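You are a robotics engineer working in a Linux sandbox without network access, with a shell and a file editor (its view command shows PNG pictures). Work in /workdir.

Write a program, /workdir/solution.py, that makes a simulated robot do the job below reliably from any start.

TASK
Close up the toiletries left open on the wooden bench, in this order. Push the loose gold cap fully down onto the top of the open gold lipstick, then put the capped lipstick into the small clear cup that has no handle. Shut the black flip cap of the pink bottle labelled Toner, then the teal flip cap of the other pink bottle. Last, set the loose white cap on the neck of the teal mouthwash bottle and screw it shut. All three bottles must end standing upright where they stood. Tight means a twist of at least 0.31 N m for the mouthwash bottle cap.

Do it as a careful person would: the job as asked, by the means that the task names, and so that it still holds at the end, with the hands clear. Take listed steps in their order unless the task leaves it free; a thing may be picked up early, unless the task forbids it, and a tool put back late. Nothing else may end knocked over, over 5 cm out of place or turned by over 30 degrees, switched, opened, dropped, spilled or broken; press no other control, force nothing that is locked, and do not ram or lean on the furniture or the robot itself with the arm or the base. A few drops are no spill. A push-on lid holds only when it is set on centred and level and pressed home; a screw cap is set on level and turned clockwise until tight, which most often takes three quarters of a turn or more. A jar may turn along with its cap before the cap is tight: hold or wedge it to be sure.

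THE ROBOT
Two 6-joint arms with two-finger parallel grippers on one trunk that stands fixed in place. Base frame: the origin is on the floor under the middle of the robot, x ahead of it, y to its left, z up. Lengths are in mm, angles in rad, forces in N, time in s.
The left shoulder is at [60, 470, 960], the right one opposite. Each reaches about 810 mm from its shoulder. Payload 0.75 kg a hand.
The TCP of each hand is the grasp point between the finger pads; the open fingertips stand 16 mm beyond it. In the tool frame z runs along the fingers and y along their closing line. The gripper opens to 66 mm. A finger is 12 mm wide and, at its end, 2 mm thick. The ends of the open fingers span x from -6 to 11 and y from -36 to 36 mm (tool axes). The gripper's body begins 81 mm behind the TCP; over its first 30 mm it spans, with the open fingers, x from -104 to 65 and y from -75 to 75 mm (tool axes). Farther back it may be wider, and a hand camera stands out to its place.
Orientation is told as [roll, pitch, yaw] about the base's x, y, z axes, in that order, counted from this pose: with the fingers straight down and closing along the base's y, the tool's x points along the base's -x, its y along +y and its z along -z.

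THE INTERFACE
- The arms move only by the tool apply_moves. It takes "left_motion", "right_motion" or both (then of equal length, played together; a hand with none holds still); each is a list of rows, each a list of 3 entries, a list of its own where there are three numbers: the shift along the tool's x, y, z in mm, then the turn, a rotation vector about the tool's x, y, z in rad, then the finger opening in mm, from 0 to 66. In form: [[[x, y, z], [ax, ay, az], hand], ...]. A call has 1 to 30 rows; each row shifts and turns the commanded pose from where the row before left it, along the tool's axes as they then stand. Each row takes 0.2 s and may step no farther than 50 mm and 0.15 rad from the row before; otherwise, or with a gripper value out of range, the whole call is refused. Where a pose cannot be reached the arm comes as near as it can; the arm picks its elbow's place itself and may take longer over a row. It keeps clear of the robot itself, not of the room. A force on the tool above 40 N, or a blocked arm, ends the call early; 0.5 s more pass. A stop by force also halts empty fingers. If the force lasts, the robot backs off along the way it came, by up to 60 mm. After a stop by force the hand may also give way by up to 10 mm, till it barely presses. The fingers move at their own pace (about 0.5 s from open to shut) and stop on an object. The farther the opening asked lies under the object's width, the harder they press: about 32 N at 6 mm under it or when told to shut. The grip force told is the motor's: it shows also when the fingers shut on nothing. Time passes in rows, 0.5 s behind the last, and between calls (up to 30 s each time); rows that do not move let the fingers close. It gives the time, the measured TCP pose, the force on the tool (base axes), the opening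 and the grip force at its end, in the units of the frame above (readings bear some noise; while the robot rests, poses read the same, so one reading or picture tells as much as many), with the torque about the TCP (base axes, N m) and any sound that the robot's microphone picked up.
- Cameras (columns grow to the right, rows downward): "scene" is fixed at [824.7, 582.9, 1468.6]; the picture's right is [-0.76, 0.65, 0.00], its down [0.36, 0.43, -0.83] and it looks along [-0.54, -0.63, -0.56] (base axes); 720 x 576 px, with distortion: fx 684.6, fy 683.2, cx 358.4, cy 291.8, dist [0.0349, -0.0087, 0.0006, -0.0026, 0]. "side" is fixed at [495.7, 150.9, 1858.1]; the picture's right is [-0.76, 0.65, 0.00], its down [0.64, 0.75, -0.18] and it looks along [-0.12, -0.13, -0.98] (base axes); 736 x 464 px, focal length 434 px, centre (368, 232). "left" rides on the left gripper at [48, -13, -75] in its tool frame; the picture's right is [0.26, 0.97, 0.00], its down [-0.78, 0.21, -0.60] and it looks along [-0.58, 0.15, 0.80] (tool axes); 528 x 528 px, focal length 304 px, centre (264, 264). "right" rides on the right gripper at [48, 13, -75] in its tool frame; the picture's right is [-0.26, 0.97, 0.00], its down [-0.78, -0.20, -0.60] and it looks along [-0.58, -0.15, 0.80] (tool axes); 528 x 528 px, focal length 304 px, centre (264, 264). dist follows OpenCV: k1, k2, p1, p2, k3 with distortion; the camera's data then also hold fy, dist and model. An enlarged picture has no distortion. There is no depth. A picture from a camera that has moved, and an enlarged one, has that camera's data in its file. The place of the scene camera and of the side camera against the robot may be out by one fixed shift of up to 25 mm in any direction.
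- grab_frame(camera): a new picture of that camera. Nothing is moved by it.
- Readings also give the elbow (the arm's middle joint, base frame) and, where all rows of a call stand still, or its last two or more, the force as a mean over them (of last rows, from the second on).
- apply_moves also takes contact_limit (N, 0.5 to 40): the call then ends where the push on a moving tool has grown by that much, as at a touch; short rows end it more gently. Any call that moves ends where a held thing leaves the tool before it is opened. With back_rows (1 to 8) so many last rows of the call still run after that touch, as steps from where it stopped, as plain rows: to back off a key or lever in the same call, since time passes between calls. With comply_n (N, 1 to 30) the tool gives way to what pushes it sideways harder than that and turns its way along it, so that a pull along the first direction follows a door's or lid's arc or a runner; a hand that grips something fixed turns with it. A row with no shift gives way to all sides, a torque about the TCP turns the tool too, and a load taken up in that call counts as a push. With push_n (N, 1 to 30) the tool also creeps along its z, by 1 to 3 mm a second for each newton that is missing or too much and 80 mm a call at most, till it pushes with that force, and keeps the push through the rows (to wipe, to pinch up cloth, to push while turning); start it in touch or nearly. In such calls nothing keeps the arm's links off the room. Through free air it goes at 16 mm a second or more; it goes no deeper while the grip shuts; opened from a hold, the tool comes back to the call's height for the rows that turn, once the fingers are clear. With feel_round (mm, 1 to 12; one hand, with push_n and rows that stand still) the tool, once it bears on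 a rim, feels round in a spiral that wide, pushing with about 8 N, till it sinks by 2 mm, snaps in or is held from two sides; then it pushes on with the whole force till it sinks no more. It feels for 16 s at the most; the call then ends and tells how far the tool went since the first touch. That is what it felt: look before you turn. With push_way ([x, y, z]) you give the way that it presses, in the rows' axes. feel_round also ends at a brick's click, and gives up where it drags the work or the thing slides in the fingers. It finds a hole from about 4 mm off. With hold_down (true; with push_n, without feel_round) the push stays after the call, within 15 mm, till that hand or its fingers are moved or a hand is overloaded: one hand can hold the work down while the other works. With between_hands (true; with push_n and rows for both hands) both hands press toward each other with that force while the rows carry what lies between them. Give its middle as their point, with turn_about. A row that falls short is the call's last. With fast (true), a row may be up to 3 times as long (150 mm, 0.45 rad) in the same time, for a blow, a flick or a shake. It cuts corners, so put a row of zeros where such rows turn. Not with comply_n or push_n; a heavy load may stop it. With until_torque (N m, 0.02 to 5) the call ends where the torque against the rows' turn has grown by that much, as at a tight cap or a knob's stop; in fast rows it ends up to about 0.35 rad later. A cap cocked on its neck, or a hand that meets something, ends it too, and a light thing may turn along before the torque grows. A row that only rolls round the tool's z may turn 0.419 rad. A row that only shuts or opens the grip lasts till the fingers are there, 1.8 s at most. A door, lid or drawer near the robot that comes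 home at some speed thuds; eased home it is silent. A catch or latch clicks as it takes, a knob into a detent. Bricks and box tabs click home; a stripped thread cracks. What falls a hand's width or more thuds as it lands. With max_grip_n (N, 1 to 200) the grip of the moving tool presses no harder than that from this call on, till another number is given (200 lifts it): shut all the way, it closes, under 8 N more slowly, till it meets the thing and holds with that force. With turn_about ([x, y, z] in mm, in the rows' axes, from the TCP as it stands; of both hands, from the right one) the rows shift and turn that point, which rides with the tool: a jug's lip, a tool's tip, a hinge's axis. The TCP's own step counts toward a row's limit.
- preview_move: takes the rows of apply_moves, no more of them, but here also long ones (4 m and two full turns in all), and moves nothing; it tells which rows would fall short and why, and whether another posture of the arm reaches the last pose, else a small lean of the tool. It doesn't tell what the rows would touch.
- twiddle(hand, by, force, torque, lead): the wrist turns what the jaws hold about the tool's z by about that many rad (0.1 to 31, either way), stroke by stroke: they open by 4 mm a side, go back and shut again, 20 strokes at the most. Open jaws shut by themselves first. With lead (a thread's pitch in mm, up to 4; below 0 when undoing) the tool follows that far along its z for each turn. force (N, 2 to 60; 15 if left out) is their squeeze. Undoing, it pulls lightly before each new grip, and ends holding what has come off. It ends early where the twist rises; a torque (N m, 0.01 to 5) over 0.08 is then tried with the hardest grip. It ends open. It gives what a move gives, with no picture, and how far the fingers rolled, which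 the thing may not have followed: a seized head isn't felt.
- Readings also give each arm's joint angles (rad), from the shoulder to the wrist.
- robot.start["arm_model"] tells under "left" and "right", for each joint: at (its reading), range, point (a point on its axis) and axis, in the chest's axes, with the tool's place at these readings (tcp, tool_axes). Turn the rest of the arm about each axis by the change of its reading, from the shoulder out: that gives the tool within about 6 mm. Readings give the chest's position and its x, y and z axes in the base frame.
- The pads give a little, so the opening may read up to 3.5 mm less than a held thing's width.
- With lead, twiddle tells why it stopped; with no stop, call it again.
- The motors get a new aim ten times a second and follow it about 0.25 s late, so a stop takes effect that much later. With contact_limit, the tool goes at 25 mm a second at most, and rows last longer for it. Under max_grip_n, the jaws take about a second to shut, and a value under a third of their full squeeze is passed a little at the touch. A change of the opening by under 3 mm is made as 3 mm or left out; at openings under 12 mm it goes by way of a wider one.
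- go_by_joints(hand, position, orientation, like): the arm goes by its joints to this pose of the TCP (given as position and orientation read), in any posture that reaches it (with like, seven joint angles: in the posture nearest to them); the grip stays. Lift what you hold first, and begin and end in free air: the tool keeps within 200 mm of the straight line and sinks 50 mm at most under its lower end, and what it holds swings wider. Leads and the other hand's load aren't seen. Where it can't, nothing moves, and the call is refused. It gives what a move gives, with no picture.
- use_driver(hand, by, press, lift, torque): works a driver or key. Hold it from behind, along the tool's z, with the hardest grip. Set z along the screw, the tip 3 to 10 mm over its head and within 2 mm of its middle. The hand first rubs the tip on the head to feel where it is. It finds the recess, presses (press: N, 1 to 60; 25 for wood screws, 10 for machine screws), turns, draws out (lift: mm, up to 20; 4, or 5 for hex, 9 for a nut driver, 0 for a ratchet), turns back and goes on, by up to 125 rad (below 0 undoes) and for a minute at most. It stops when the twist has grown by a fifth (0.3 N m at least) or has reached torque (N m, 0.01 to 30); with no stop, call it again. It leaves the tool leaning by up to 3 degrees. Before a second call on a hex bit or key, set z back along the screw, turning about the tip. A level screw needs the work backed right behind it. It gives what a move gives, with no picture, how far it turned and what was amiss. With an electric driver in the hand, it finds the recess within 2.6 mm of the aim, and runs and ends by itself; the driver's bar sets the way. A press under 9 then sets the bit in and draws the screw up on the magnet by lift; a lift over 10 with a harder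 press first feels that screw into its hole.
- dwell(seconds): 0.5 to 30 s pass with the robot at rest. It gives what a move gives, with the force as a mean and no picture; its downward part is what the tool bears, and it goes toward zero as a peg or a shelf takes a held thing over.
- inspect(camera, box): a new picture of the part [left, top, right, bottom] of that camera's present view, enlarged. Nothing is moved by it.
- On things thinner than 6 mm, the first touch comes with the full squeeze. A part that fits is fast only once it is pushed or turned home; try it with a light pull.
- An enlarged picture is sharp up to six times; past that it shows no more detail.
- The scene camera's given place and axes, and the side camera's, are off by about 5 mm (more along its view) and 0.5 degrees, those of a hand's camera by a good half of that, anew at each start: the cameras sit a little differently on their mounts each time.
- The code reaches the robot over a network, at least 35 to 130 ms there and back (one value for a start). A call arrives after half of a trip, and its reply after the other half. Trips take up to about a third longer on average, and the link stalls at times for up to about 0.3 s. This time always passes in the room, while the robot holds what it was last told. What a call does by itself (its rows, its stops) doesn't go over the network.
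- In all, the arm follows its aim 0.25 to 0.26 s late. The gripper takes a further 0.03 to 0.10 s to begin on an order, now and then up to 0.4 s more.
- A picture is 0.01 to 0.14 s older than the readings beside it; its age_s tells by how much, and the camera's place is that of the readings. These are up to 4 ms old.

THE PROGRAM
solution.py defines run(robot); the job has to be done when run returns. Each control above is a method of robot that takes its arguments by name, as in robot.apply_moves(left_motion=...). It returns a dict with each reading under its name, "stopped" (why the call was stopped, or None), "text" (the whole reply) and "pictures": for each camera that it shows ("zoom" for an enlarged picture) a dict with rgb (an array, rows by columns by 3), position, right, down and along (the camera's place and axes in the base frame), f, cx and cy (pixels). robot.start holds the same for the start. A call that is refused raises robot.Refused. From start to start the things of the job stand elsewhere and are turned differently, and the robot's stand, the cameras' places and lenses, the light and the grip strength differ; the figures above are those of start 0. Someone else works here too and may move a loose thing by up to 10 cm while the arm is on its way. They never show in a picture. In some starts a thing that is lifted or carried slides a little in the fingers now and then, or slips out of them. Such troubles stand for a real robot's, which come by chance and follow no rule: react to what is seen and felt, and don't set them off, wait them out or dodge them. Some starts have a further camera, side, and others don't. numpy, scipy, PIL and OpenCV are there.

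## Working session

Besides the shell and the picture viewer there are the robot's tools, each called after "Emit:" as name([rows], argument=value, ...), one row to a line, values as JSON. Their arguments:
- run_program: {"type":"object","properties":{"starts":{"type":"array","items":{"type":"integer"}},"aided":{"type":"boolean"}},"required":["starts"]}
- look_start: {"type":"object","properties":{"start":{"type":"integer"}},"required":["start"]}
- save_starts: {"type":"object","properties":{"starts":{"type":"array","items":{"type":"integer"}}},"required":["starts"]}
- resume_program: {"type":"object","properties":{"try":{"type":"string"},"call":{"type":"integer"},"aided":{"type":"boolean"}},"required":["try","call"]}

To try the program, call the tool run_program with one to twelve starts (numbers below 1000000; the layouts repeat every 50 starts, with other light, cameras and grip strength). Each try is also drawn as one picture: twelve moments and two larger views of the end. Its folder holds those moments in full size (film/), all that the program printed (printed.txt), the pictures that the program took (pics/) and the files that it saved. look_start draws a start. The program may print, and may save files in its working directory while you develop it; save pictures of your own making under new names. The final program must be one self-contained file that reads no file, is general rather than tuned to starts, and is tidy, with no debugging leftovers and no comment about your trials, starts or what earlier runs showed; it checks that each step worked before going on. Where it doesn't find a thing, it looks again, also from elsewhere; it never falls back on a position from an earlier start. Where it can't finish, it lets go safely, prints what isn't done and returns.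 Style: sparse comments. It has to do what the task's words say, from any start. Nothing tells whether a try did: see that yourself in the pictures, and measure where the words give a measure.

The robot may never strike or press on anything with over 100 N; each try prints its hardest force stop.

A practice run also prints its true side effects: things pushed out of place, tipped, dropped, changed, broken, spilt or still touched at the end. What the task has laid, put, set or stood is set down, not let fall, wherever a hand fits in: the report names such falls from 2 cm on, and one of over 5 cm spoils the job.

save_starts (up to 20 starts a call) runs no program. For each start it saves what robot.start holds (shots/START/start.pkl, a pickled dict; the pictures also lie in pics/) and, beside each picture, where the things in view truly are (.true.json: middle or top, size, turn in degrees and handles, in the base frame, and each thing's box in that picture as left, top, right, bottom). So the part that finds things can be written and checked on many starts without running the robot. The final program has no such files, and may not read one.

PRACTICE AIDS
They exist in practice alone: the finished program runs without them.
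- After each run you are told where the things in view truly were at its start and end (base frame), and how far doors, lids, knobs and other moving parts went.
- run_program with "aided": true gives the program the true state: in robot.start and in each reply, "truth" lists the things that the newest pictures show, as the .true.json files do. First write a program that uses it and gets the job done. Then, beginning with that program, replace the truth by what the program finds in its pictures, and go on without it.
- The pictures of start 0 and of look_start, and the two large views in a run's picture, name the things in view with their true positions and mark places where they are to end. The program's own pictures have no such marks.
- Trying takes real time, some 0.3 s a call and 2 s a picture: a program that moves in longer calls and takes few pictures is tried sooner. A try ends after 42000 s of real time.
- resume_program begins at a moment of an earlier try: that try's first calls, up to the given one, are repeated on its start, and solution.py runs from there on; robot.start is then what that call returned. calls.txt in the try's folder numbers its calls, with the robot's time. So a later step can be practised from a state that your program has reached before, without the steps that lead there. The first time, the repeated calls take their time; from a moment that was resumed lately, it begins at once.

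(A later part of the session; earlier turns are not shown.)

```bash
cd /workdir/dev; ls -la . parts; cat parts/a_base.py
```

```text
.:
total 496
drwxr-xr-x 4 agent agent   4096 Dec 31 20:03 .
drwxr-xr-x 7 agent agent   4096 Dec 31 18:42 ..
drwxr-xr-x 2 agent agent   4096 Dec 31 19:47 __pycache__
-rw-r--r-- 1 agent agent    774 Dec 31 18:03 an1.py
-rw-r--r-- 1 agent agent    863 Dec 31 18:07 an2.py
-rw-r--r-- 1 agent agent   1052 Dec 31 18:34 an3.py
-rw-r--r-- 1 agent agent    678 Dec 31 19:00 an4.py
-rw-r--r-- 1 agent agent    452 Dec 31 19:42 an5.py
-rw-r--r-- 1 agent agent    291 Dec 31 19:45 an6.py
-rw-r--r-- 1 agent agent    823 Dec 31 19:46 an7.py
-rw-r--r-- 1 agent agent    568 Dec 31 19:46 an8.py
-rwxr-xr-x 1 agent agent     68 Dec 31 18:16 build.sh
-rw-r--r-- 1 agent agent   3770 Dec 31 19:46 col1.py
-rw-r--r-- 1 agent agent   1183 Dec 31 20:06 ds.py
-rw-r--r-- 1 agent agent    856 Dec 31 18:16 exp1.py
-rw-r--r-- 1 agent agent   1125 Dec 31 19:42 exp10.py
-rw-r--r-- 1 agent agent   2063 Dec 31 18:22 exp2.py
-rw-r--r-- 1 agent agent   1837 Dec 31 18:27 exp3.py
-rw-r--r-- 1 agent agent   2073 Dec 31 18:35 exp4.py
-rw-r--r-- 1 agent agent   2679 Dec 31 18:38 exp5.py
-rw-r--r-- 1 agent agent   1610 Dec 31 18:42 exp6.py
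-rw-r--r-- 1 agent agent   1037 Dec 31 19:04 exp7.py
-rw-r--r-- 1 agent agent   1738 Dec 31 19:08 exp8.py
-rw-r--r-- 1 agent agent    671 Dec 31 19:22 exp9.py
-rw-r--r-- 1 agent agent   4733 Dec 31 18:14 fing.py
-rw-r--r-- 1 agent agent   1290 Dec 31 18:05 fitm.py
-rwxr-xr-x 1 agent agent    225 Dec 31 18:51 go.sh
-rw-r--r-- 1 agent agent   4318 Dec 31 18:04 grain.py
-rw-r--r-- 1 agent agent    835 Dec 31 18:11 hview.py
-rw-r--r-- 1 agent agent   1284 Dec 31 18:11 hview2.py
-rw-r--r-- 1 agent agent   2124 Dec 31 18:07 kin.py
-rwxr-xr-x 1 agent agent    190 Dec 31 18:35 last.sh
-rw-r--r-- 1 agent agent  29403 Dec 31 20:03 layouts.pkl
-rw-r--r-- 1 agent agent   2012 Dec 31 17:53 lib0.py
-rw-r--r-- 1 agent agent    686 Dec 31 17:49 mont.py
-rw-r--r-- 1 agent agent   1240 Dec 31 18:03 ortho.py
drwxr-xr-x 2 agent agent   4096 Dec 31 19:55 parts
-rw-r--r-- 1 agent agent 115526 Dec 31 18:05 poses_004_start0.pkl
-rw-r--r-- 1 agent agent 117143 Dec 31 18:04 poses_004_start5.pkl
-rw-r--r-- 1 agent agent   2329 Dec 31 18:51 rec.py
-rw-r--r-- 1 agent agent  45268 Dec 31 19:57 sol.py
-rw-r--r-- 1 agent agent    900 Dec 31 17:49 summ.py
-rw-r--r-- 1 agent agent    826 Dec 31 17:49 summ2.py
-rw-r--r-- 1 agent agent    552 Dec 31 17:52 tile.py
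-rw-r--r-- 1 agent agent    579 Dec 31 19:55 v1.py
-rw-r--r-- 1 agent agent   2313 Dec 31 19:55 v2.py
-rw-r--r-- 1 agent agent   1229 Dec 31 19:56 v3.py
-rw-r--r-- 1 agent agent    649 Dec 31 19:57 v4.py

parts:
total 72
drwxr-xr-x 2 agent agent  4096 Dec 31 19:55 .
drwxr-xr-x 4 agent agent  4096 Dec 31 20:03 ..
-rw-r--r-- 1 agent agent 21910 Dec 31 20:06 a_base.py
-rw-r--r-- 1 agent agent 10484 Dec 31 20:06 b_vision.py
-rw-r--r-- 1 agent agent 12605 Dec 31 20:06 c_arm.py
-rw-r--r-- 1 agent agent  9344 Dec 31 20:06 d_cell.py
"""Close up the toiletries: cap the lipstick and put it in the cup, shut two flip caps, screw on the mouthwash cap.

Lengths are in mm, angles in rad. "World" is the base frame as calibrated from the bench's wood grain.
"""
import cv2
import numpy as np
from scipy.spatial.distance import cdist
from scipy.spatial.transform import Rotation

UP = np.array([0.0, 0.0, 1.0])
SIDES = ("left", "right")
DEG = np.pi / 180


class Trouble(Exception):
    """A step that did not work."""


# ---------------------------------------------------------------- geometry

def unit(v):
    return v / np.maximum(np.linalg.norm(v, axis=-1, keepdims=True), 1e-9)


def norm(v):
    return float(np.linalg.norm(v))


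def rot(vector):
    return cv2.Rodrigues(np.asarray(vector, float))[0]


def rotvec(R):
    return Rotation.from_matrix(R).as_rotvec()


def rot_y(a):
    c, s = np.cos(a), np.sin(a)
    return np.array([[c, 0, s], [0, 1, 0], [-s, 0, c]])


def rot_z(a):
    c, s = np.cos(a), np.sin(a)
    return np.array([[c, -s, 0], [s, c, 0], [0, 0, 1]])


def flat(angle):
    return np.array([np.cos(angle), np.sin(angle), 0.0])


def bearing(v):
    return float(np.arctan2(v[1], v[0]))


def angle_between(a, b):
    return float(np.arccos(np.clip(unit(a) @ unit(b), -1, 1)))


def turn_onto(a, b):
    return rot(unit(np.cross(a, b)) * angle_between(a, b))


def attitude(heading, lean, roll=0.0):
    """Tool axes with the fingers leaning from straight down toward the heading."""
    return rot_z(heading) @ rot_y(np.pi - lean) @ rot_z(roll)


def jacobian(f, x, steps):
    base = f(x)
    return base, np.stack([(f(x + d) - base) / s for d, s in zip(np.diag(steps), steps)], -1)


def grid(*axes):
    return np.stack(np.meshgrid(*axes, indexing="ij"), -1).reshape(-1, len(axes))


# ---------------------------------------------------------------- the arm's build

UPPER_ARM, CRANK, FOREARM, HAND = np.hypot(60, 300), np.arctan2(60, 300), 300.0, 199.7
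JOINT_LOW = np.array([-2.0, -1.0, 0.52, -2.8, -1.7, -2.8])
JOINT_HIGH = np.array([2.0, 1.15, 2.8, 2.8, 2.12, 2.8])
OPEN = 66.0
PINCH = np.array([3.0, 0.0, 11.0])
CAMERA_AT = {"left": np.array([48.25, -12.72, -74.72]), "right": np.array([48.24, 12.72, -75.52])}
CAMERA_AXES = {side: Rotation.from_matrix(np.array([[0.256 * s, 0.9667, 0], [-0.7758, 0.2055 * s, -0.5966],
                                                    [-0.5767, 0.1527 * s, 0.8025]]).T).as_matrix()
               for side, s in zip(SIDES, (1, -1))}


def forward(q):
    """TCP, tool axes, elbow and wrist, from the shoulder."""
    waist = rot_z(q[0])
    elbow = waist @ rot_y(q[1] + CRANK)[:, 2] * UPPER_ARM
    R = waist @ rot_y(q[1] + q[2])
    wrist = elbow + R[:, 2] * FOREARM
    R = R @ rot_z(q[3]) @ rot_y(q[4]) @ rot_z(q[5])
    return wrist + R[:, 2] * HAND, R, elbow, wrist


def inverse(p, R, near):
    wrist = p - R[:, 2] * HAND
    d = norm(wrist)
    if not 100 < d < UPPER_ARM + FOREARM - 0.1:
        return None
    pitch = (np.arctan2(norm(wrist[:2]), wrist[2]) - CRANK
             - np.arccos((UPPER_ARM ** 2 + d * d - FOREARM ** 2) / (2 * UPPER_ARM * d)))
    bend = CRANK + np.arccos((d * d - UPPER_ARM ** 2 - FOREARM ** 2) / (2 * UPPER_ARM * FOREARM))
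    M = (rot_z(bearing(wrist)) @ rot_y(pitch + bend)).T @ R
    both = [np.array([bearing(wrist), pitch, bend, np.arctan2(s * M[1, 2], s * M[0, 2]),
                      s * np.arccos(np.clip(M[2, 2], -1, 1)), np.arctan2(s * M[2, 1], -s * M[2, 0])]) for s in (1, -1)]
    return min(both, key=lambda q: abs(q[3] - near[3]))


def loft(*sections, spacing=9.0):
    """Points on a solid given by rectangular sections (z, x0, x1, y0, y1)."""
    points = []
    for a, b in zip(sections, sections[1:]):
        for z, x0, x1, y0, y1 in np.linspace(a, b, int(abs(a[0] - b[0]) / spacing) + 2):
            xs, ys = (np.linspace(u, v, int((v - u) / spacing) + 2) for u, v in ((x0, x1), (y0, y1)))
            points += [grid(xs, [y0, y1], [z]), grid([x0, x1], ys, [z])]
    return np.unique(np.vstack(points).round(1), axis=0)


FINGER = loft((16, -2, 9, 0, 2.5), (-20, -14, 17, 3, 17), (-36, -21, 21, 5, 25), (-52, -27, 28, 6, 27),
              (-71, -19, 19, 7, 27), spacing=7)
PALM = np.vstack([loft((-71, -19, 19, -76, 76), (-100, -20, 31, -76, 76), spacing=13),
                  loft((-84, -40, -20, -16, 16), (-133, -62, 14, -16, 16), spacing=13),
                  loft((-92, -104, -95, -24, 24), (-114, -115, -60, -24, 24), (-137, -78, -68, -24, 24), spacing=13),
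                  loft((-66, 40, 65, -27, 27), (-92, 30, 65, -27, 27), spacing=13),
                  loft((-140, -24, 24, -29, 29), (-220, -28, 28, -29, 29), spacing=18)])


def fingers(opening):
    one = FINGER + [0, opening / 2, 0]
    return np.vstack([one, one * [1, -1, 1]])


def finger_edges(opening):
    """Points on the fingers' outline as the hand camera sees it, their tangents and the side that is dark."""
    points, tangents, dark = [], [], []
    for s in (1, -1):
        for a, b, count, sign in (((8.3, 2.3, 15.3), (15.5, 16.7, -19.2), 10, 1),
                                  ((-1.3, -0.1, 15.3), (-13.4, 3.2, -19.2), 10, -1),
                                  ((8.3, -0.1, 15.3), (-1.3, -0.1, 15.3), 4, -1)):
            a, b = ((np.array(v) + [0, opening / 2, 0]) * [1, s, 1] for v in (a, b))
            points.append(a + np.linspace(0.15, 0.85, count)[:, None] * (b - a))
            tangents += [unit(b - a)] * count
            dark += [sign * s] * count
    return np.vstack(points), np.array(tangents), np.array(dark)


# ---------------------------------------------------------------- pictures

def blur(image, sigma):
    return cv2.GaussianBlur(np.asarray(image, np.float32), (0, 0), sigma)


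def sample(image, uv, interpolation=cv2.INTER_LINEAR):
    """Image values at the pixel positions uv, an array of rows by columns by 2."""
    return cv2.remap(image, np.asarray(uv, np.float32), None, interpolation, borderMode=cv2.BORDER_REPLICATE)


def told_pose(picture):
    axes = np.array([picture["right"], picture["down"], picture["along"]], float).T
    return np.array(picture["position"], float), Rotation.from_matrix(axes).as_matrix()


class View:
    """A picture with the pose of its camera."""

    def __init__(self, picture, p, R):
        self.picture, self.rgb, self.p, self.R = picture, picture["rgb"], p, R
        self.f = picture["f"]
        self.K = np.array([[self.f, 0, picture["cx"] - 0.5], [0, picture.get("fy", self.f), picture["cy"] - 0.5],
                           [0, 0, 1]])
        self.size = np.array(self.rgb.shape[1::-1])
        self.hidden = np.zeros(self.rgb.shape[:2], np.uint8)
        self.cache, self.tones = {}, None

    def project(self, points):
        d = (points - self.p) @ self.R
        depth = np.maximum(d[..., 2], 1e-3)
        x, y = d[..., 0] / depth, d[..., 1] / depth
        if self.picture.get("dist") is not None:
            k1, k2, p1, p2, k3 = self.picture["dist"]
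            r2 = np.minimum(x * x + y * y, 2.0)
            s = 1 + r2 * (k1 + r2 * (k2 + r2 * k3))
            x, y = x * s + 2 * p1 * x * y + p2 * (r2 + 2 * x * x), y * s + p1 * (r2 + 2 * y * y) + 2 * p2 * x * y
        return np.clip(np.stack([x * self.K[0, 0] + self.K[0, 2], y * self.K[1, 1] + self.K[1, 2]], -1), -2e4, 2e4)

    def scale(self, point):
        """Pixels to the millimetre."""
        return self.f / max((point - self.p) @ self.R[:, 2], 20)

    def hide(self, points, margin=1):
        hull = cv2.convexHull(self.project(points[(points - self.p) @ self.R[:, 2] > 8]).astype(np.int32))
        cv2.fillConvexPoly(self.hidden, hull, 1)
        cv2.polylines(self.hidden, [hull], True, 1, 2 * margin)

    def shows(self, uv):
        at = np.clip(uv, 0, self.size - 1).astype(int)
        return ((uv >= 2) & (uv <= self.size - 3)).all(-1) & (self.hidden[at[..., 1], at[..., 0]] == 0)

    def levels(self, sigma):
        return np.log(blur(self.rgb, max(sigma, 0.6)) + 20)

    def likeness(self, colour, uv):
        """How like a colour the picture is at these pixels, from 0 to 1."""
        if self.tones is None:
            self.tones, wood = tones_of(self.rgb), wood_mask(self.rgb)
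            self.tones -= np.median(self.tones[wood], 0) if wood.sum() > 2000 else np.float32([0.15, 0.26, 5.2])
        at = np.clip(uv + 0.5, 0, self.size - 1).astype(int)
        return np.exp(-0.3 * (((self.tones[at[..., 1], at[..., 0]] - colour[:3]) / colour[3:]) ** 2).sum(-1))

    def edge_ways(self, slack):
        """The direction of each pixel's edge as a vector at twice the angle; short where there is no edge."""
        slack = 1.4 ** round(np.log(max(slack, 1)) / np.log(1.4))
        if slack not in self.cache:
            gy, gx = np.gradient(self.levels(0.6 * slack), axis=(0, 1))
            xx, xy, yy = (blur((a * b).sum(2), 0.6 * slack) for a, b in ((gx, gx), (gx, gy), (gy, gy)))
            self.cache[slack] = np.dstack([xx - yy, 2 * xy]) / (xx + yy + np.float32(0.03 / slack) ** 2)[..., None]
        return self.cache[slack]

    def normals(self, points, tangents):
        uv = self.project(points)
        return uv, unit(self.project(points + 0.1 * tangents) - uv)[:, ::-1] * [1, -1]


def plane_to_rays(p, R, height):
    return R.T @ np.array([[1, 0, -p[0]], [0, 1, -p[1]], [0, 0, height - p[2]]])


def mapped(H, points):
    out = np.c_[points, np.ones(len(points))] @ H.T
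    return out[:, :2] / out[:, 2:]


def peaks(strength, offsets):
    """Position and height of each row's highest peak."""
    i = strength[:, 1:-1].argmax(1) + 1
    before, top, after = (strength[np.arange(len(i)), i + k] for k in (-1, 0, 1))
    shift = np.clip(0.5 * (before - after) / np.minimum(before - 2 * top + after, -1e-6), -1, 1)
    return offsets[i] + shift * (offsets[1] - offsets[0]), top


def fit_mount(side, pictures, opening):
    """The hand camera's pose in the tool frame, from the outline of the fingers."""
    at, axes = CAMERA_AT[side], CAMERA_AXES[side]
    grey = np.mean([picture["rgb"].mean(2) for picture in pictures], 0)
    points, tangents, dark = finger_edges(opening)

    def view(x):
        return View(pictures[0], at + axes @ x[:3], axes @ rot(x[3:]))

    told = view(np.zeros(6))
    outward = told.normals(points, tangents)[1] * dark[:, None]
    shifts = grid(np.arange(-7, 7.1, 0.7), np.arange(-7, 7.1, 0.7), np.arange(-16, 16.1, 2))
    uv = told.project(points - (shifts @ axes.T)[:, None])
    level = np.log(blur(grey, 1.5) + 15)
    contrast = np.clip(sample(level, uv + 2 * outward) - sample(level, uv - 2 * outward), -0.8, 0.8).mean(1)
    x = np.r_[shifts[contrast.argmax()], 0, 0, 0]
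    spread = np.array([3, 3, 6, 0.25 * DEG, 0.25 * DEG, 0.25 * DEG])
    for reach in (5, 4, 3, 2, 2):
        offsets = np.arange(-reach, reach + 0.1, 0.5)
        uv, J = jacobian(lambda v: view(v).project(points), x, spread * 1e-3)
        profile = sample(blur(grey, 0.7), uv[:, None] + outward[:, None] * offsets[:, None], cv2.INTER_CUBIC)
        miss, strength = peaks(np.gradient(profile, axis=1), offsets)
        J = np.einsum("ni,nij->nj", outward, J)
        weight = (strength > 3) * 25 / (1 + (4 * miss / reach) ** 2)
        x = x + np.linalg.solve(J.T * weight @ J + np.diag(spread ** -2), J.T @ (weight * miss) - x / spread ** 2)
    if np.mean((abs(miss) < 0.6) & (strength > 3)) < 0.7:
        raise Trouble(f"the {side} hand's camera does not show its fingers clearly")
    return view(x).p, view(x).R


# ---------------------------------------------------------------- calibration from the wood grain

def tones_of(rgb):
    red, green, blue = np.log(blur(rgb, 0.8) + 8).transpose(2, 0, 1)
    return np.dstack([red - green, green - blue, green])


def wood_mask(rgb):
    tones = tones_of(rgb)
    warm = (tones > [0.04, 0.08, 4.2]).all(2)
    if warm.sum() < 100:
        return warm
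    warm &= tones[..., 2] >= np.percentile(tones[warm][:, 2], 70) - 0.4
    like = (abs(tones - np.median(tones[warm], 0)) < [0.1, 0.17, 0.4]).all(2) & (tones[..., 2] < np.log(261))
    return cv2.erode(like.astype(np.uint8), np.ones((5, 5), np.uint8)) > 0


def grain(rgb, mask, fine):
    level, weight = np.log(rgb[..., 1:].mean(2, dtype=np.float32) + 5), mask.astype(np.float32)

    def mean(image, sigma):
        return blur(image * weight, sigma) / (blur(weight, sigma) + 1e-4)

    detail = (mean(level, fine) - mean(level, 4 * fine)) * weight
    return detail / np.sqrt(mean(detail ** 2, 12) + 1e-5)


def warp_basis(uv):
    u, v = uv.T
    one, zero = np.ones(len(u)), np.zeros(len(u))
    return np.stack([np.c_[one, u, v, zero, zero, zero, u * u, u * v], np.c_[zero, zero, zero, one, u, v, u * v, v * v]], 1)


class BenchMap:
    """The scene camera's pictures laid out on the bench, 1 mm a pixel."""
    ORIGIN, SIZE = (220, -620), (600, 1280)

    def __init__(self, zooms, height):
        p, R = told_pose(zooms[0])
        self.to_rays = plane_to_rays(p, R, height) @ [[1, 0, self.ORIGIN[0]], [0, 1, self.ORIGIN[1]], [0, 0, 1]]
        self.rgb = np.zeros(self.SIZE[::-1] + (3,), np.uint8)
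        for zoom in zooms:
            tile = self.lay_out(cv2.GaussianBlur(zoom["rgb"], (0, 0), 0.8), View(zoom, p, R).K @ self.to_rays)
            self.rgb = np.maximum(self.rgb, tile)
        self.mask = wood_mask(self.rgb)
        self.grain = {fine: grain(self.rgb, self.mask, fine) for fine in (1, 2)}

    def lay_out(self, rgb, H):
        out = cv2.warpPerspective(rgb, H, self.SIZE, flags=cv2.INTER_LINEAR | cv2.WARP_INVERSE_MAP)
        out[H[2, 0] * np.arange(self.SIZE[0]) + H[2, 1] * np.arange(self.SIZE[1])[:, None] + H[2, 2] < 20] = 0
        return out

    def search(self, rgb, H):
        """Improve a homography from the map to a picture that may be several centimetres out."""
        laid = self.lay_out(rgb, H)
        mask = wood_mask(laid)
        detail, pairs = grain(laid, mask, 1), []
        for i in range(0, self.SIZE[1] - 72, 24):
            for j in range(0, self.SIZE[0] - 48, 24):
                if mask[i:i + 72, j:j + 48].mean() > 0.6:
                    patch, i0, j0 = detail[i:i + 72, j:j + 48], max(i - 75, 0), max(j - 75, 0)
                    score = cv2.matchTemplate(self.grain[1][i0:i + 147, j0:j + 123], patch, cv2.TM_CCORR)
                    _, best, _, (dj, di) = cv2.minMaxLoc(score)
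                    if best > 0.3 * (patch ** 2).sum():
                        pairs.append((j0 + dj + 24, i0 + di + 36, j + 24, i + 36))
        if len(pairs) < 12:
            return H
        squash, pairs = np.diag([1, 0.4, 1]), np.array(pairs) * [1, 0.4, 1, 0.4]
        change = cv2.findHomography(pairs[:, :2], pairs[:, 2:], cv2.RANSAC, 2.0, maxIters=5000)[0]
        return H if change is None else H @ np.linalg.inv(squash) @ change @ squash

    def match(self, rgb, H, scales):
        """Four map points, their places in the picture and the covariance of that, or None."""
        corners = np.array([[-1, -1], [1, -1], [1, 1], [-1, 1.0]])
        from_corners = np.linalg.inv(warp_basis(corners).reshape(8, 8))
        for fine in scales:
            for _ in range(7):
                laid = self.lay_out(rgb, H)
                mask = wood_mask(laid) & self.mask
                if mask.sum() < 4000:
                    return None
                x, y, w, h = cv2.boundingRect(mask.astype(np.uint8))
                box = np.s_[y:y + h, x:x + w]
                seen, known = grain(laid[box], mask[box], fine), self.grain[fine][box]
                rows, columns = (2 * k for k in np.nonzero(mask[box][::2, ::2]))
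                at = np.c_[columns + x, rows + y]
                middle, half = at.mean(0), at.std(0) * 0.8 + 1
                slope = np.stack(np.gradient((seen + known) / 2)[::-1], -1)[rows, columns]
                J = np.einsum("ni,nij->nj", slope, warp_basis((at - middle) / half)) @ from_corners
                miss = (known - seen)[rows, columns]
                agreement = blur(seen * known, 10)[rows, columns]
                weight = np.clip(agreement - 0.15, 0.02, 1) / (1 + miss ** 2)
                information = J.T * weight @ J
                step = 1.3 * np.linalg.solve(information + np.eye(8), J.T @ (weight * miss)).reshape(4, 2)
                anchors = middle + corners * half
                H = H @ cv2.getPerspectiveTransform(np.float32(anchors), np.float32(anchors + step))
                if abs(step).max() < 0.06:
                    break
        if np.corrcoef(seen[rows, columns], known[rows, columns])[0, 1] < 0.35:
            return None
        return anchors, mapped(H, anchors), np.linalg.inv(information / 12 + np.eye(8) / 25) + 0.01 * np.eye(8)


class Calibration:
    """Where the scene camera, the bench and the hands truly are, as against the readings."""
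    # scene camera's shift and turn, bench height; for each arm joint offsets, sag, shoulder shift, camera's turn
    SPREAD = np.r_[[14] * 3, [0.5 * DEG] * 3, 30,
                   np.tile(np.r_[np.r_[1, 1, 1.2, 3, 3, 3, 0.4, 0.4, 0.4] * DEG, [1.5] * 3, [0.2 * DEG] * 3], 2)]
    PLAY = np.r_[np.r_[0.05, 0.08, 0.08, 0.1, 0.1, 0.1] * DEG, [0.35] * 3]
    BENCH_GUESS = 850.0

    def __init__(self, start):
        self.x = np.zeros(len(self.SPREAD))
        self.scene_told = told_pose(start["pictures"]["scene"])
        self.shoulder = {side: np.array(start["chest position"]) + start["arm_model"][side]["point"][1] for side in SIDES}
        self.mount = {side: (CAMERA_AT[side], CAMERA_AXES[side]) for side in SIDES}
        self.play = {side: np.zeros(9) for side in SIDES}
        self.sightings = []
        self.map = None

    @property
    def bench(self):
        return self.BENCH_GUESS + self.x[6]

    def scene_pose(self, x=None):
        x = self.x if x is None else x
        return self.scene_told[0] + x[:3], rot(x[3:6]) @ self.scene_told[1]

    def errors(self, side, q, x=None, play=None):
        """Joint errors, the shoulder's place and the hand camera's turn."""
        own = (self.x if x is None else x)[7:].reshape(2, -1)[SIDES.index(side)]
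        play = self.play[side] if play is None else play
        upper, fore, hand = np.sin([q[1] + CRANK, q[1] + q[2], q[1] + q[2] + q[4] * np.cos(q[3])])
        sag = np.array([0, own[6] * (upper + 0.8 * fore + 0.3 * hand - 1.2), own[7] * (fore + 0.5 * hand - 1), 0,
                        own[8] * hand * np.cos(q[3]), 0])
        return own[:6] + sag + play[:6], self.shoulder[side] + own[9:12] + play[6:], own[12:]

    def body(self, side, q, x=None, play=None):
        offsets, shoulder, _ = self.errors(side, q, x, play)
        p, R, elbow, wrist = forward(q + offsets)
        return p + shoulder, R, elbow + shoulder, wrist + shoulder

    def joints(self, side, p, R, near):
        """The readings at which the tool truly has this pose, or None."""
        true = inverse(p - self.errors(side, near)[1], R, near)
        if true is None:
            return None
        return true - self.errors(side, true - self.errors(side, true)[0])[0]

    def camera_on_tool(self, side, x=None):
        turn = rot(self.errors(side, np.zeros(6), x)[2])
        return PINCH + turn @ (self.mount[side][0] - PINCH), turn @ self.mount[side][1]

    def camera_pose(self, side, q, x=None, play=None):
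        p, R = self.body(side, q, x, play)[:2]
        at, axes = self.camera_on_tool(side, x)
        return p + R @ at, R @ axes

    def misfit(self, sighting, x, play):
        side, q, hand_rays, scene_rays, _ = sighting
        height = self.BENCH_GUESS + x[6]
        hits = [mapped(np.linalg.inv(plane_to_rays(*pose, height)), rays)
                for pose, rays in ((self.camera_pose(side, q, x, play), hand_rays), (self.scene_pose(x), scene_rays))]
        return (hits[0] - hits[1]).ravel()

    def weigh(self, sighting):
        """A sighting's misfit, its inverse covariance with the joints' play in it, and the play that explains it."""
        miss, J = jacobian(lambda play: self.misfit(sighting, self.x, play), np.zeros(9), self.PLAY * 0.1)
        weight = np.linalg.inv(sighting[4] + J * self.PLAY ** 2 @ J.T)
        return miss, weight, -self.PLAY ** 2 * (J.T @ weight @ miss)

    def solve(self, rounds):
        for _ in range(rounds):
            information, pull = np.diag(self.SPREAD ** -2), -self.x / self.SPREAD ** 2
            for sighting in self.sightings:
                miss, weight, _ = self.weigh(sighting)
                J = jacobian(lambda x: self.misfit(sighting, x, np.zeros(9)), self.x, self.SPREAD * 1e-3)[1]
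                weight = weight / np.sqrt(1 + miss @ weight @ miss / 25)
                information, pull = information + J.T @ weight @ J, pull - J.T @ weight @ miss
            self.x = self.x + np.linalg.solve(information, pull)

    def count(self, side):
        return sum(sighting[0] == side for sighting in self.sightings)

    def sight(self, side, q, picture):
        """Take in one picture of a hand camera; tells whether its grain was recognised."""
        new = self.count(side) < 3
        view = View(picture, *self.camera_pose(side, q))
        H = (view.K @ plane_to_rays(view.p, view.R, self.bench)
             @ np.linalg.inv(plane_to_rays(*self.scene_pose(), self.bench)) @ self.map.to_rays)
        close = view.f / (view.p[2] - self.bench) * 0.4
        rgb = cv2.GaussianBlur(view.rgb, (0, 0), close) if close > 0.5 else view.rgb
        found = self.map.match(rgb, self.map.search(rgb, H) if new else H, (2, 1))
        if found is None:
            return False
        anchors, pixels, covariance = found
        sighting = (side, q, mapped(np.linalg.inv(view.K), pixels), mapped(self.map.to_rays, anchors), covariance)
        before = self.x
        self.sightings.append(sighting)
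        self.solve(6 if new else 2)
        miss, weight, play = self.weigh(sighting)
        if miss @ weight @ miss > 120:
            self.x = before
            self.sightings.pop()
            return False
        self.play[side] = play
        return True
```

```bash
cd /workdir/dev; cat parts/b_vision.py
```

```text
# ---------------------------------------------------------------- finding things

LEVEL = np.eye(3)


class Shape:
    """A solid of revolution. Outline, rings and spots are (radius, height); rings show as edges, spots bear a colour."""

    def __init__(self, name, outline, rings, spots, clear_from=np.inf):
        self.name, self.rings, self.spots, self.clear_from = name, rings, spots, clear_from
        self.outline = np.array(outline, float)
        self.radius, self.height = self.outline.max(0)
        self.skin = np.array([flat(a) * np.interp(z, *self.outline.T[::-1]) + UP * z
                              for a in np.arange(0, 360, 18) * DEG for z in np.linspace(0, self.height, 9)])

    def hides(self, points, eye):
        ray = points[:, None] + unit(eye - points)[:, None] * np.geomspace(0.8, 120, 22)[:, None]
        solid = np.interp(ray[..., 2], self.outline[:, 1], self.outline[:, 0], 0, 0) * (ray[..., 2] < self.clear_from)
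        return (np.hypot(ray[..., 0], ray[..., 1]) < solid - 0.25).any(1)

    def edges(self, p, R, eye):
        """Points and tangents of the edges that show from the eye when the foot is at p with the axes R."""
        eye, spacing = (eye - p) @ R, self.radius / 8
        polar, tangents = [np.zeros((0, 3))], [np.zeros((0, 3))]
        for r, z in self.rings:
            a = np.linspace(0, 2 * np.pi, max(int(6 * r / spacing), 12), endpoint=False) + bearing(eye)
            polar.append(np.c_[a * 0 + r, a, a * 0 + z])
            tangents.append(np.c_[-np.sin(a), np.cos(a), a * 0])
        for (r0, z0), (r1, z1) in zip(self.outline, self.outline[1:]):
            slope = (r1 - r0) / max(z1 - z0, 1e-6)
            cosine = (r0 + slope * (eye[2] - z0)) / max(norm(eye[:2]), 1e-6)
            count = int((z1 - z0) * norm(unit(eye - UP * z0)[:2]) / spacing)
            if abs(cosine) < 1 and count:
                z = z0 + (np.arange(count) + 0.5) / count * (z1 - z0)
                for a in bearing(eye) + np.arccos(cosine) * np.array([1, -1]):
                    polar.append(np.c_[r0 + slope * (z - z0), z * 0 + a, z])
                    tangents.append(np.tile(unit(flat(a) * slope + UP), (count, 1)))
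        (r, a, z), tangents = np.vstack(polar).T, np.vstack(tangents)
        points = np.c_[r * np.cos(a), r * np.sin(a), z]
        shown = ~self.hides(points, eye)
        return p + points[shown] @ R.T, tangents[shown] @ R.T


def shown_edges(shape, p, R, view):
    points, tangents = shape.edges(p, R, view.p)
    uv, normals = view.normals(points, tangents)
    keep = view.shows(uv)
    return points[keep], uv[keep], normals[keep]


def edge_scores(shape, p, R, views, shifts, slack):
    """How well the pictures' edges run along the shape's for each shift, from -1 to 1, and how many views tell."""
    total, weight = np.zeros(len(shifts)), 0
    for view in views:
        points, _, normals = shown_edges(shape, p, R, view)
        share = len(points) / max(len(shape.edges(p, R, view.p)[0]), 1)
        if share > 0.25:
            found = sample(view.edge_ways(slack * view.scale(points[0])), view.project(points + shifts[:, None]))
            nx, ny = normals.T
            total += share * (found[..., 0] * (nx * nx - ny * ny) + found[..., 1] * 2 * nx * ny).mean(1)
            weight += share
    return total / max(weight, 1e-6), weight


def fit_pose(shape, p, R, views, spread, reaches=(2.0, 1.4, 1.0, 0.6, 0.4, 0.4)):
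    """Refine a pose on the pictures' edges. The spread is the doubt in the middle's place and in the tilt."""
    middle, x = p + R[:, 2] * shape.height / 2, np.zeros(5)
    spread = np.asarray(spread, float)

    def moved(x):
        axes = R @ rot([x[3], x[4], 0])
        return middle + R @ x[:3] - axes[:, 2] * shape.height / 2, axes

    for reach in reaches:
        information, pull = np.diag(spread ** -2), -x / spread ** 2
        at, axes = moved(x)
        for view in views:
            points, uv, normals = shown_edges(shape, at, axes, view)
            if len(points) < 8:
                continue
            scale, own = view.scale(points[0]), (points - at) @ axes
            span = max(reach * scale, 2.0)
            offsets = np.linspace(-1.5, 1.5, 19) * span
            profile = sample(view.levels(span / 6), uv[:, None] + normals[:, None] * offsets[:, None])
            steps = np.linalg.norm(np.gradient(profile, axis=1), axis=2)
            miss, strength = peaks(steps * np.exp(-0.3 * (offsets / span) ** 2), offsets)
            J = jacobian(lambda v: view.project(moved(v)[0] + own @ moved(v)[1].T), x, [0.01] * 3 + [1e-4] * 2)[1]
            J = np.einsum("ni,nij->nj", normals, J)
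            weight = strength ** 2 / (strength ** 2 + 0.03 ** 2) / (1 + (2.5 * miss / span) ** 2) / (0.5 + (0.25 * scale) ** 2)
            information, pull = information + J.T * weight @ J, pull + J.T @ (weight * miss)
        x = x + np.linalg.solve(information, pull)
    return moved(x)


def colour_scores(shape, feet, views):
    total, count = np.zeros(len(feet)), 1.0
    for view in views:
        facing = unit((view.p - feet) * [1, 1, 0])
        for r, z, colour in shape.spots:
            uv = view.project(feet + r * facing + z * UP)
            shown = view.shows(uv) / len(shape.spots)
            total, count = total + shown * view.likeness(colour, uv), count + shown
    return total / count


def refine(shape, foot, views, reach=6.0):
    """The foot of a standing thing that is within reach of this place, and how well it fits the pictures."""
    steps = np.linspace(-reach, reach, 13)
    shifts = grid(steps, steps, [0])
    foot = foot + shifts[edge_scores(shape, foot, LEVEL, views, shifts, reach / 5)[0].argmax()]
    foot = fit_pose(shape, foot, LEVEL, views, [5, 5, 0.01, 1e-4, 1e-4])[0]
    return foot, agreement(shape, foot, LEVEL, views)


def agreement(shape, p, R, views):
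    return edge_scores(shape, p, R, views, np.zeros((1, 3)), 0.6)[0][0]


def search(shape, views, middle, reach):
    """Where the thing stands in a rectangle about the middle, or None."""
    xs, ys = (np.arange(-r, r + 1, 4.0) for r in reach)
    feet = middle + grid(xs, ys, [0])
    colours = colour_scores(shape, feet, views)
    table = blur(colours.reshape(len(xs), len(ys)), 0.5 + shape.radius / 25)
    tops = np.flatnonzero(table == cv2.dilate(table, np.ones((7, 7))))
    found = []
    for i in tops[np.argsort(-table.ravel()[tops])[:8]]:
        foot, edges = refine(shape, feet[i], views, 6 + shape.radius / 4)
        found.append((edges, colour_scores(shape, foot[None], views)[0], foot))
    search.found = sorted(found, key=lambda f: -f[0] - f[1])
    edges, colour, foot = search.found[0]
    return foot if edges > 0.25 and colour > 0.12 else None


def lid_pose(shape, foot, way, angle):
    """The pose of a flip lid that hinges on the side toward the bearing way."""
    hinge = foot + flat(way) * (shape.outline[-1, 0] + 0.6) + UP * (shape.height + 0.5)
    R = rot_z(way) @ rot_y(angle)
    return hinge - R[:, 0] * (shape.outline[-1, 0] + 0.6), R


def find_lid(shape, foot, views):
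    """The bearing of a bottle's hinge and the angle that its lid stands open by."""
    r, _, colour = shape.spots[0]
    lid = Shape("lid", [(r, 0), (r, 5.5)], [(r - 0.3, 0.7), (r - 0.3, 4.8)], [])
    spots = np.array([[0, 0, 2.7], [-12, 0, 2.7], [-6, 11, 2.7], [-6, -11, 2.7]])

    def score(way, angle, slack):
        p, R = lid_pose(shape, foot, way, angle)
        uv = [(view, view.project(p + spots @ R.T)) for view in views]
        colours = np.concatenate([view.likeness(colour, at)[view.shows(at)] for view, at in uv] + [[0]]).mean()
        return colours + (edge_scores(lid, p, R, views, np.zeros((1, 3)), slack)[0][0] if colours > 0.3 else 0)

    poses = np.vstack([[0, 0], grid(np.arange(0, 360, 12), np.arange(20, 151, 10))]) * DEG
    best = max(poses, key=lambda pose: score(*pose, 2.5))
    return max(best + grid(np.arange(-8, 9, 2), np.arange(-6, 7, 3)) * DEG, key=lambda pose: score(*pose, 1.0))


# Colours as against the wood's: log red over green, log green over blue and log green, then the spread of each.
GOLD = (0.21, 0.6, -0.55, 0.1, 0.25, 0.45)
CORAL = (0.68, 0.08, -0.9, 0.22, 0.15, 0.5)
HAZE = (-0.07, -0.1, -0.22, 0.04, 0.05, 0.14)
PINK = (0.23, -0.12, -0.5, 0.11, 0.1, 0.45)
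BLACK = (-0.03, -0.1, -1.3, 0.13, 0.16, 0.45)
TEAL = (-0.78, -0.14, -0.35, 0.25, 0.15, 0.6)
MINT = (-0.27, -0.12, -0.45, 0.1, 0.1, 0.35)
WHITE = (-0.14, -0.21, 0.2, 0.06, 0.08, 0.2)

LIPSTICK_CAP = Shape("lipstick cap", [(10.4, 0), (10.4, 45.2), (9.6, 46)], [(10.3, 0), (10, 45.7)],
                     [(10, 8, GOLD), (10, 22, GOLD), (10, 36, GOLD), (0, 44, GOLD)])
LIPSTICK = Shape("lipstick", [(10.4, 0), (10.4, 27.5), (7.1, 27.6), (7.1, 48.6), (5.8, 48.7), (5.8, 59.5), (1.7, 67.4)],
                 [(10.4, 0), (10.3, 27.4), (7, 48.5), (5.9, 49), (5.8, 59.5), (1.7, 67.4)],
                 [(10, 25, GOLD), (7, 38, GOLD), (5, 54, CORAL), (3, 60, CORAL)])
CUP = Shape("rinsing cup", [(29.5, 0), (31.4, 10), (36.2, 95)], [(36, 95), (33.3, 95), (27.5, 5)],
            [(0, 10, HAZE), (31, 20, HAZE), (33, 50, HAZE), (35, 80, HAZE), (-20, 70, HAZE)], 0)
TONER = Shape("toner bottle", [(21, 0), (21, 114), (16.4, 122), (16.4, 141.5)], [(20, 0), (16.5, 122), (16.2, 141.5)],
              [(16.4, 132, BLACK), (0, 140, BLACK), (21, 8, PINK), (21, 82, PINK), (21, 100, PINK)])
CLEANSER = Shape("cleanser bottle", [(22, 0), (22, 121), (17.3, 129), (17.3, 148.3)],
                 [(21, 0), (17.3, 129), (17.1, 148.3), (3, 148.5)],
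                 [(17.3, 139, TEAL), (8, 148, TEAL), (22, 8, PINK), (22, 90, PINK), (22, 105, PINK)])
MOUTHWASH = Shape("mouthwash bottle", [(30.2, 0), (30.2, 124), (28, 132), (21, 141), (11.7, 149), (11.7, 168)],
                  [(28, 0), (14.5, 153.5), (11.5, 153.5), (11.8, 168)],
                  [(30, 12, MINT), (30, 34, GOLD), (27, 133, MINT), (20, 141, MINT), (13, 153.5, WHITE)], 124)
SCREW_CAP = Shape("mouthwash bottle cap", [(14.8, 0), (14.7, 15.7)], [(14.8, 0), (14.5, 15.7)],
                  [(0, 16, WHITE), (10, 16, WHITE), (-10, 16, WHITE)])
CAPPED_LIPSTICK = Shape("capped lipstick", [(10.4, 0), (10.4, 72.8), (9.6, 73.6)], [(10.4, 0), (10, 73.3)],
                        [(10, 26, GOLD), (10, 45, GOLD), (10, 64, GOLD), (0, 72, GOLD)])
CAPPED_MOUTHWASH = Shape("capped mouthwash bottle", [(30.2, 0), (30.2, 124), (28, 132), (21, 141), (14.7, 147), (14.7, 173)],
                         [(28, 0), (14.5, 172.8)], MOUTHWASH.spots[:4] + [(0, 173, WHITE)])
```

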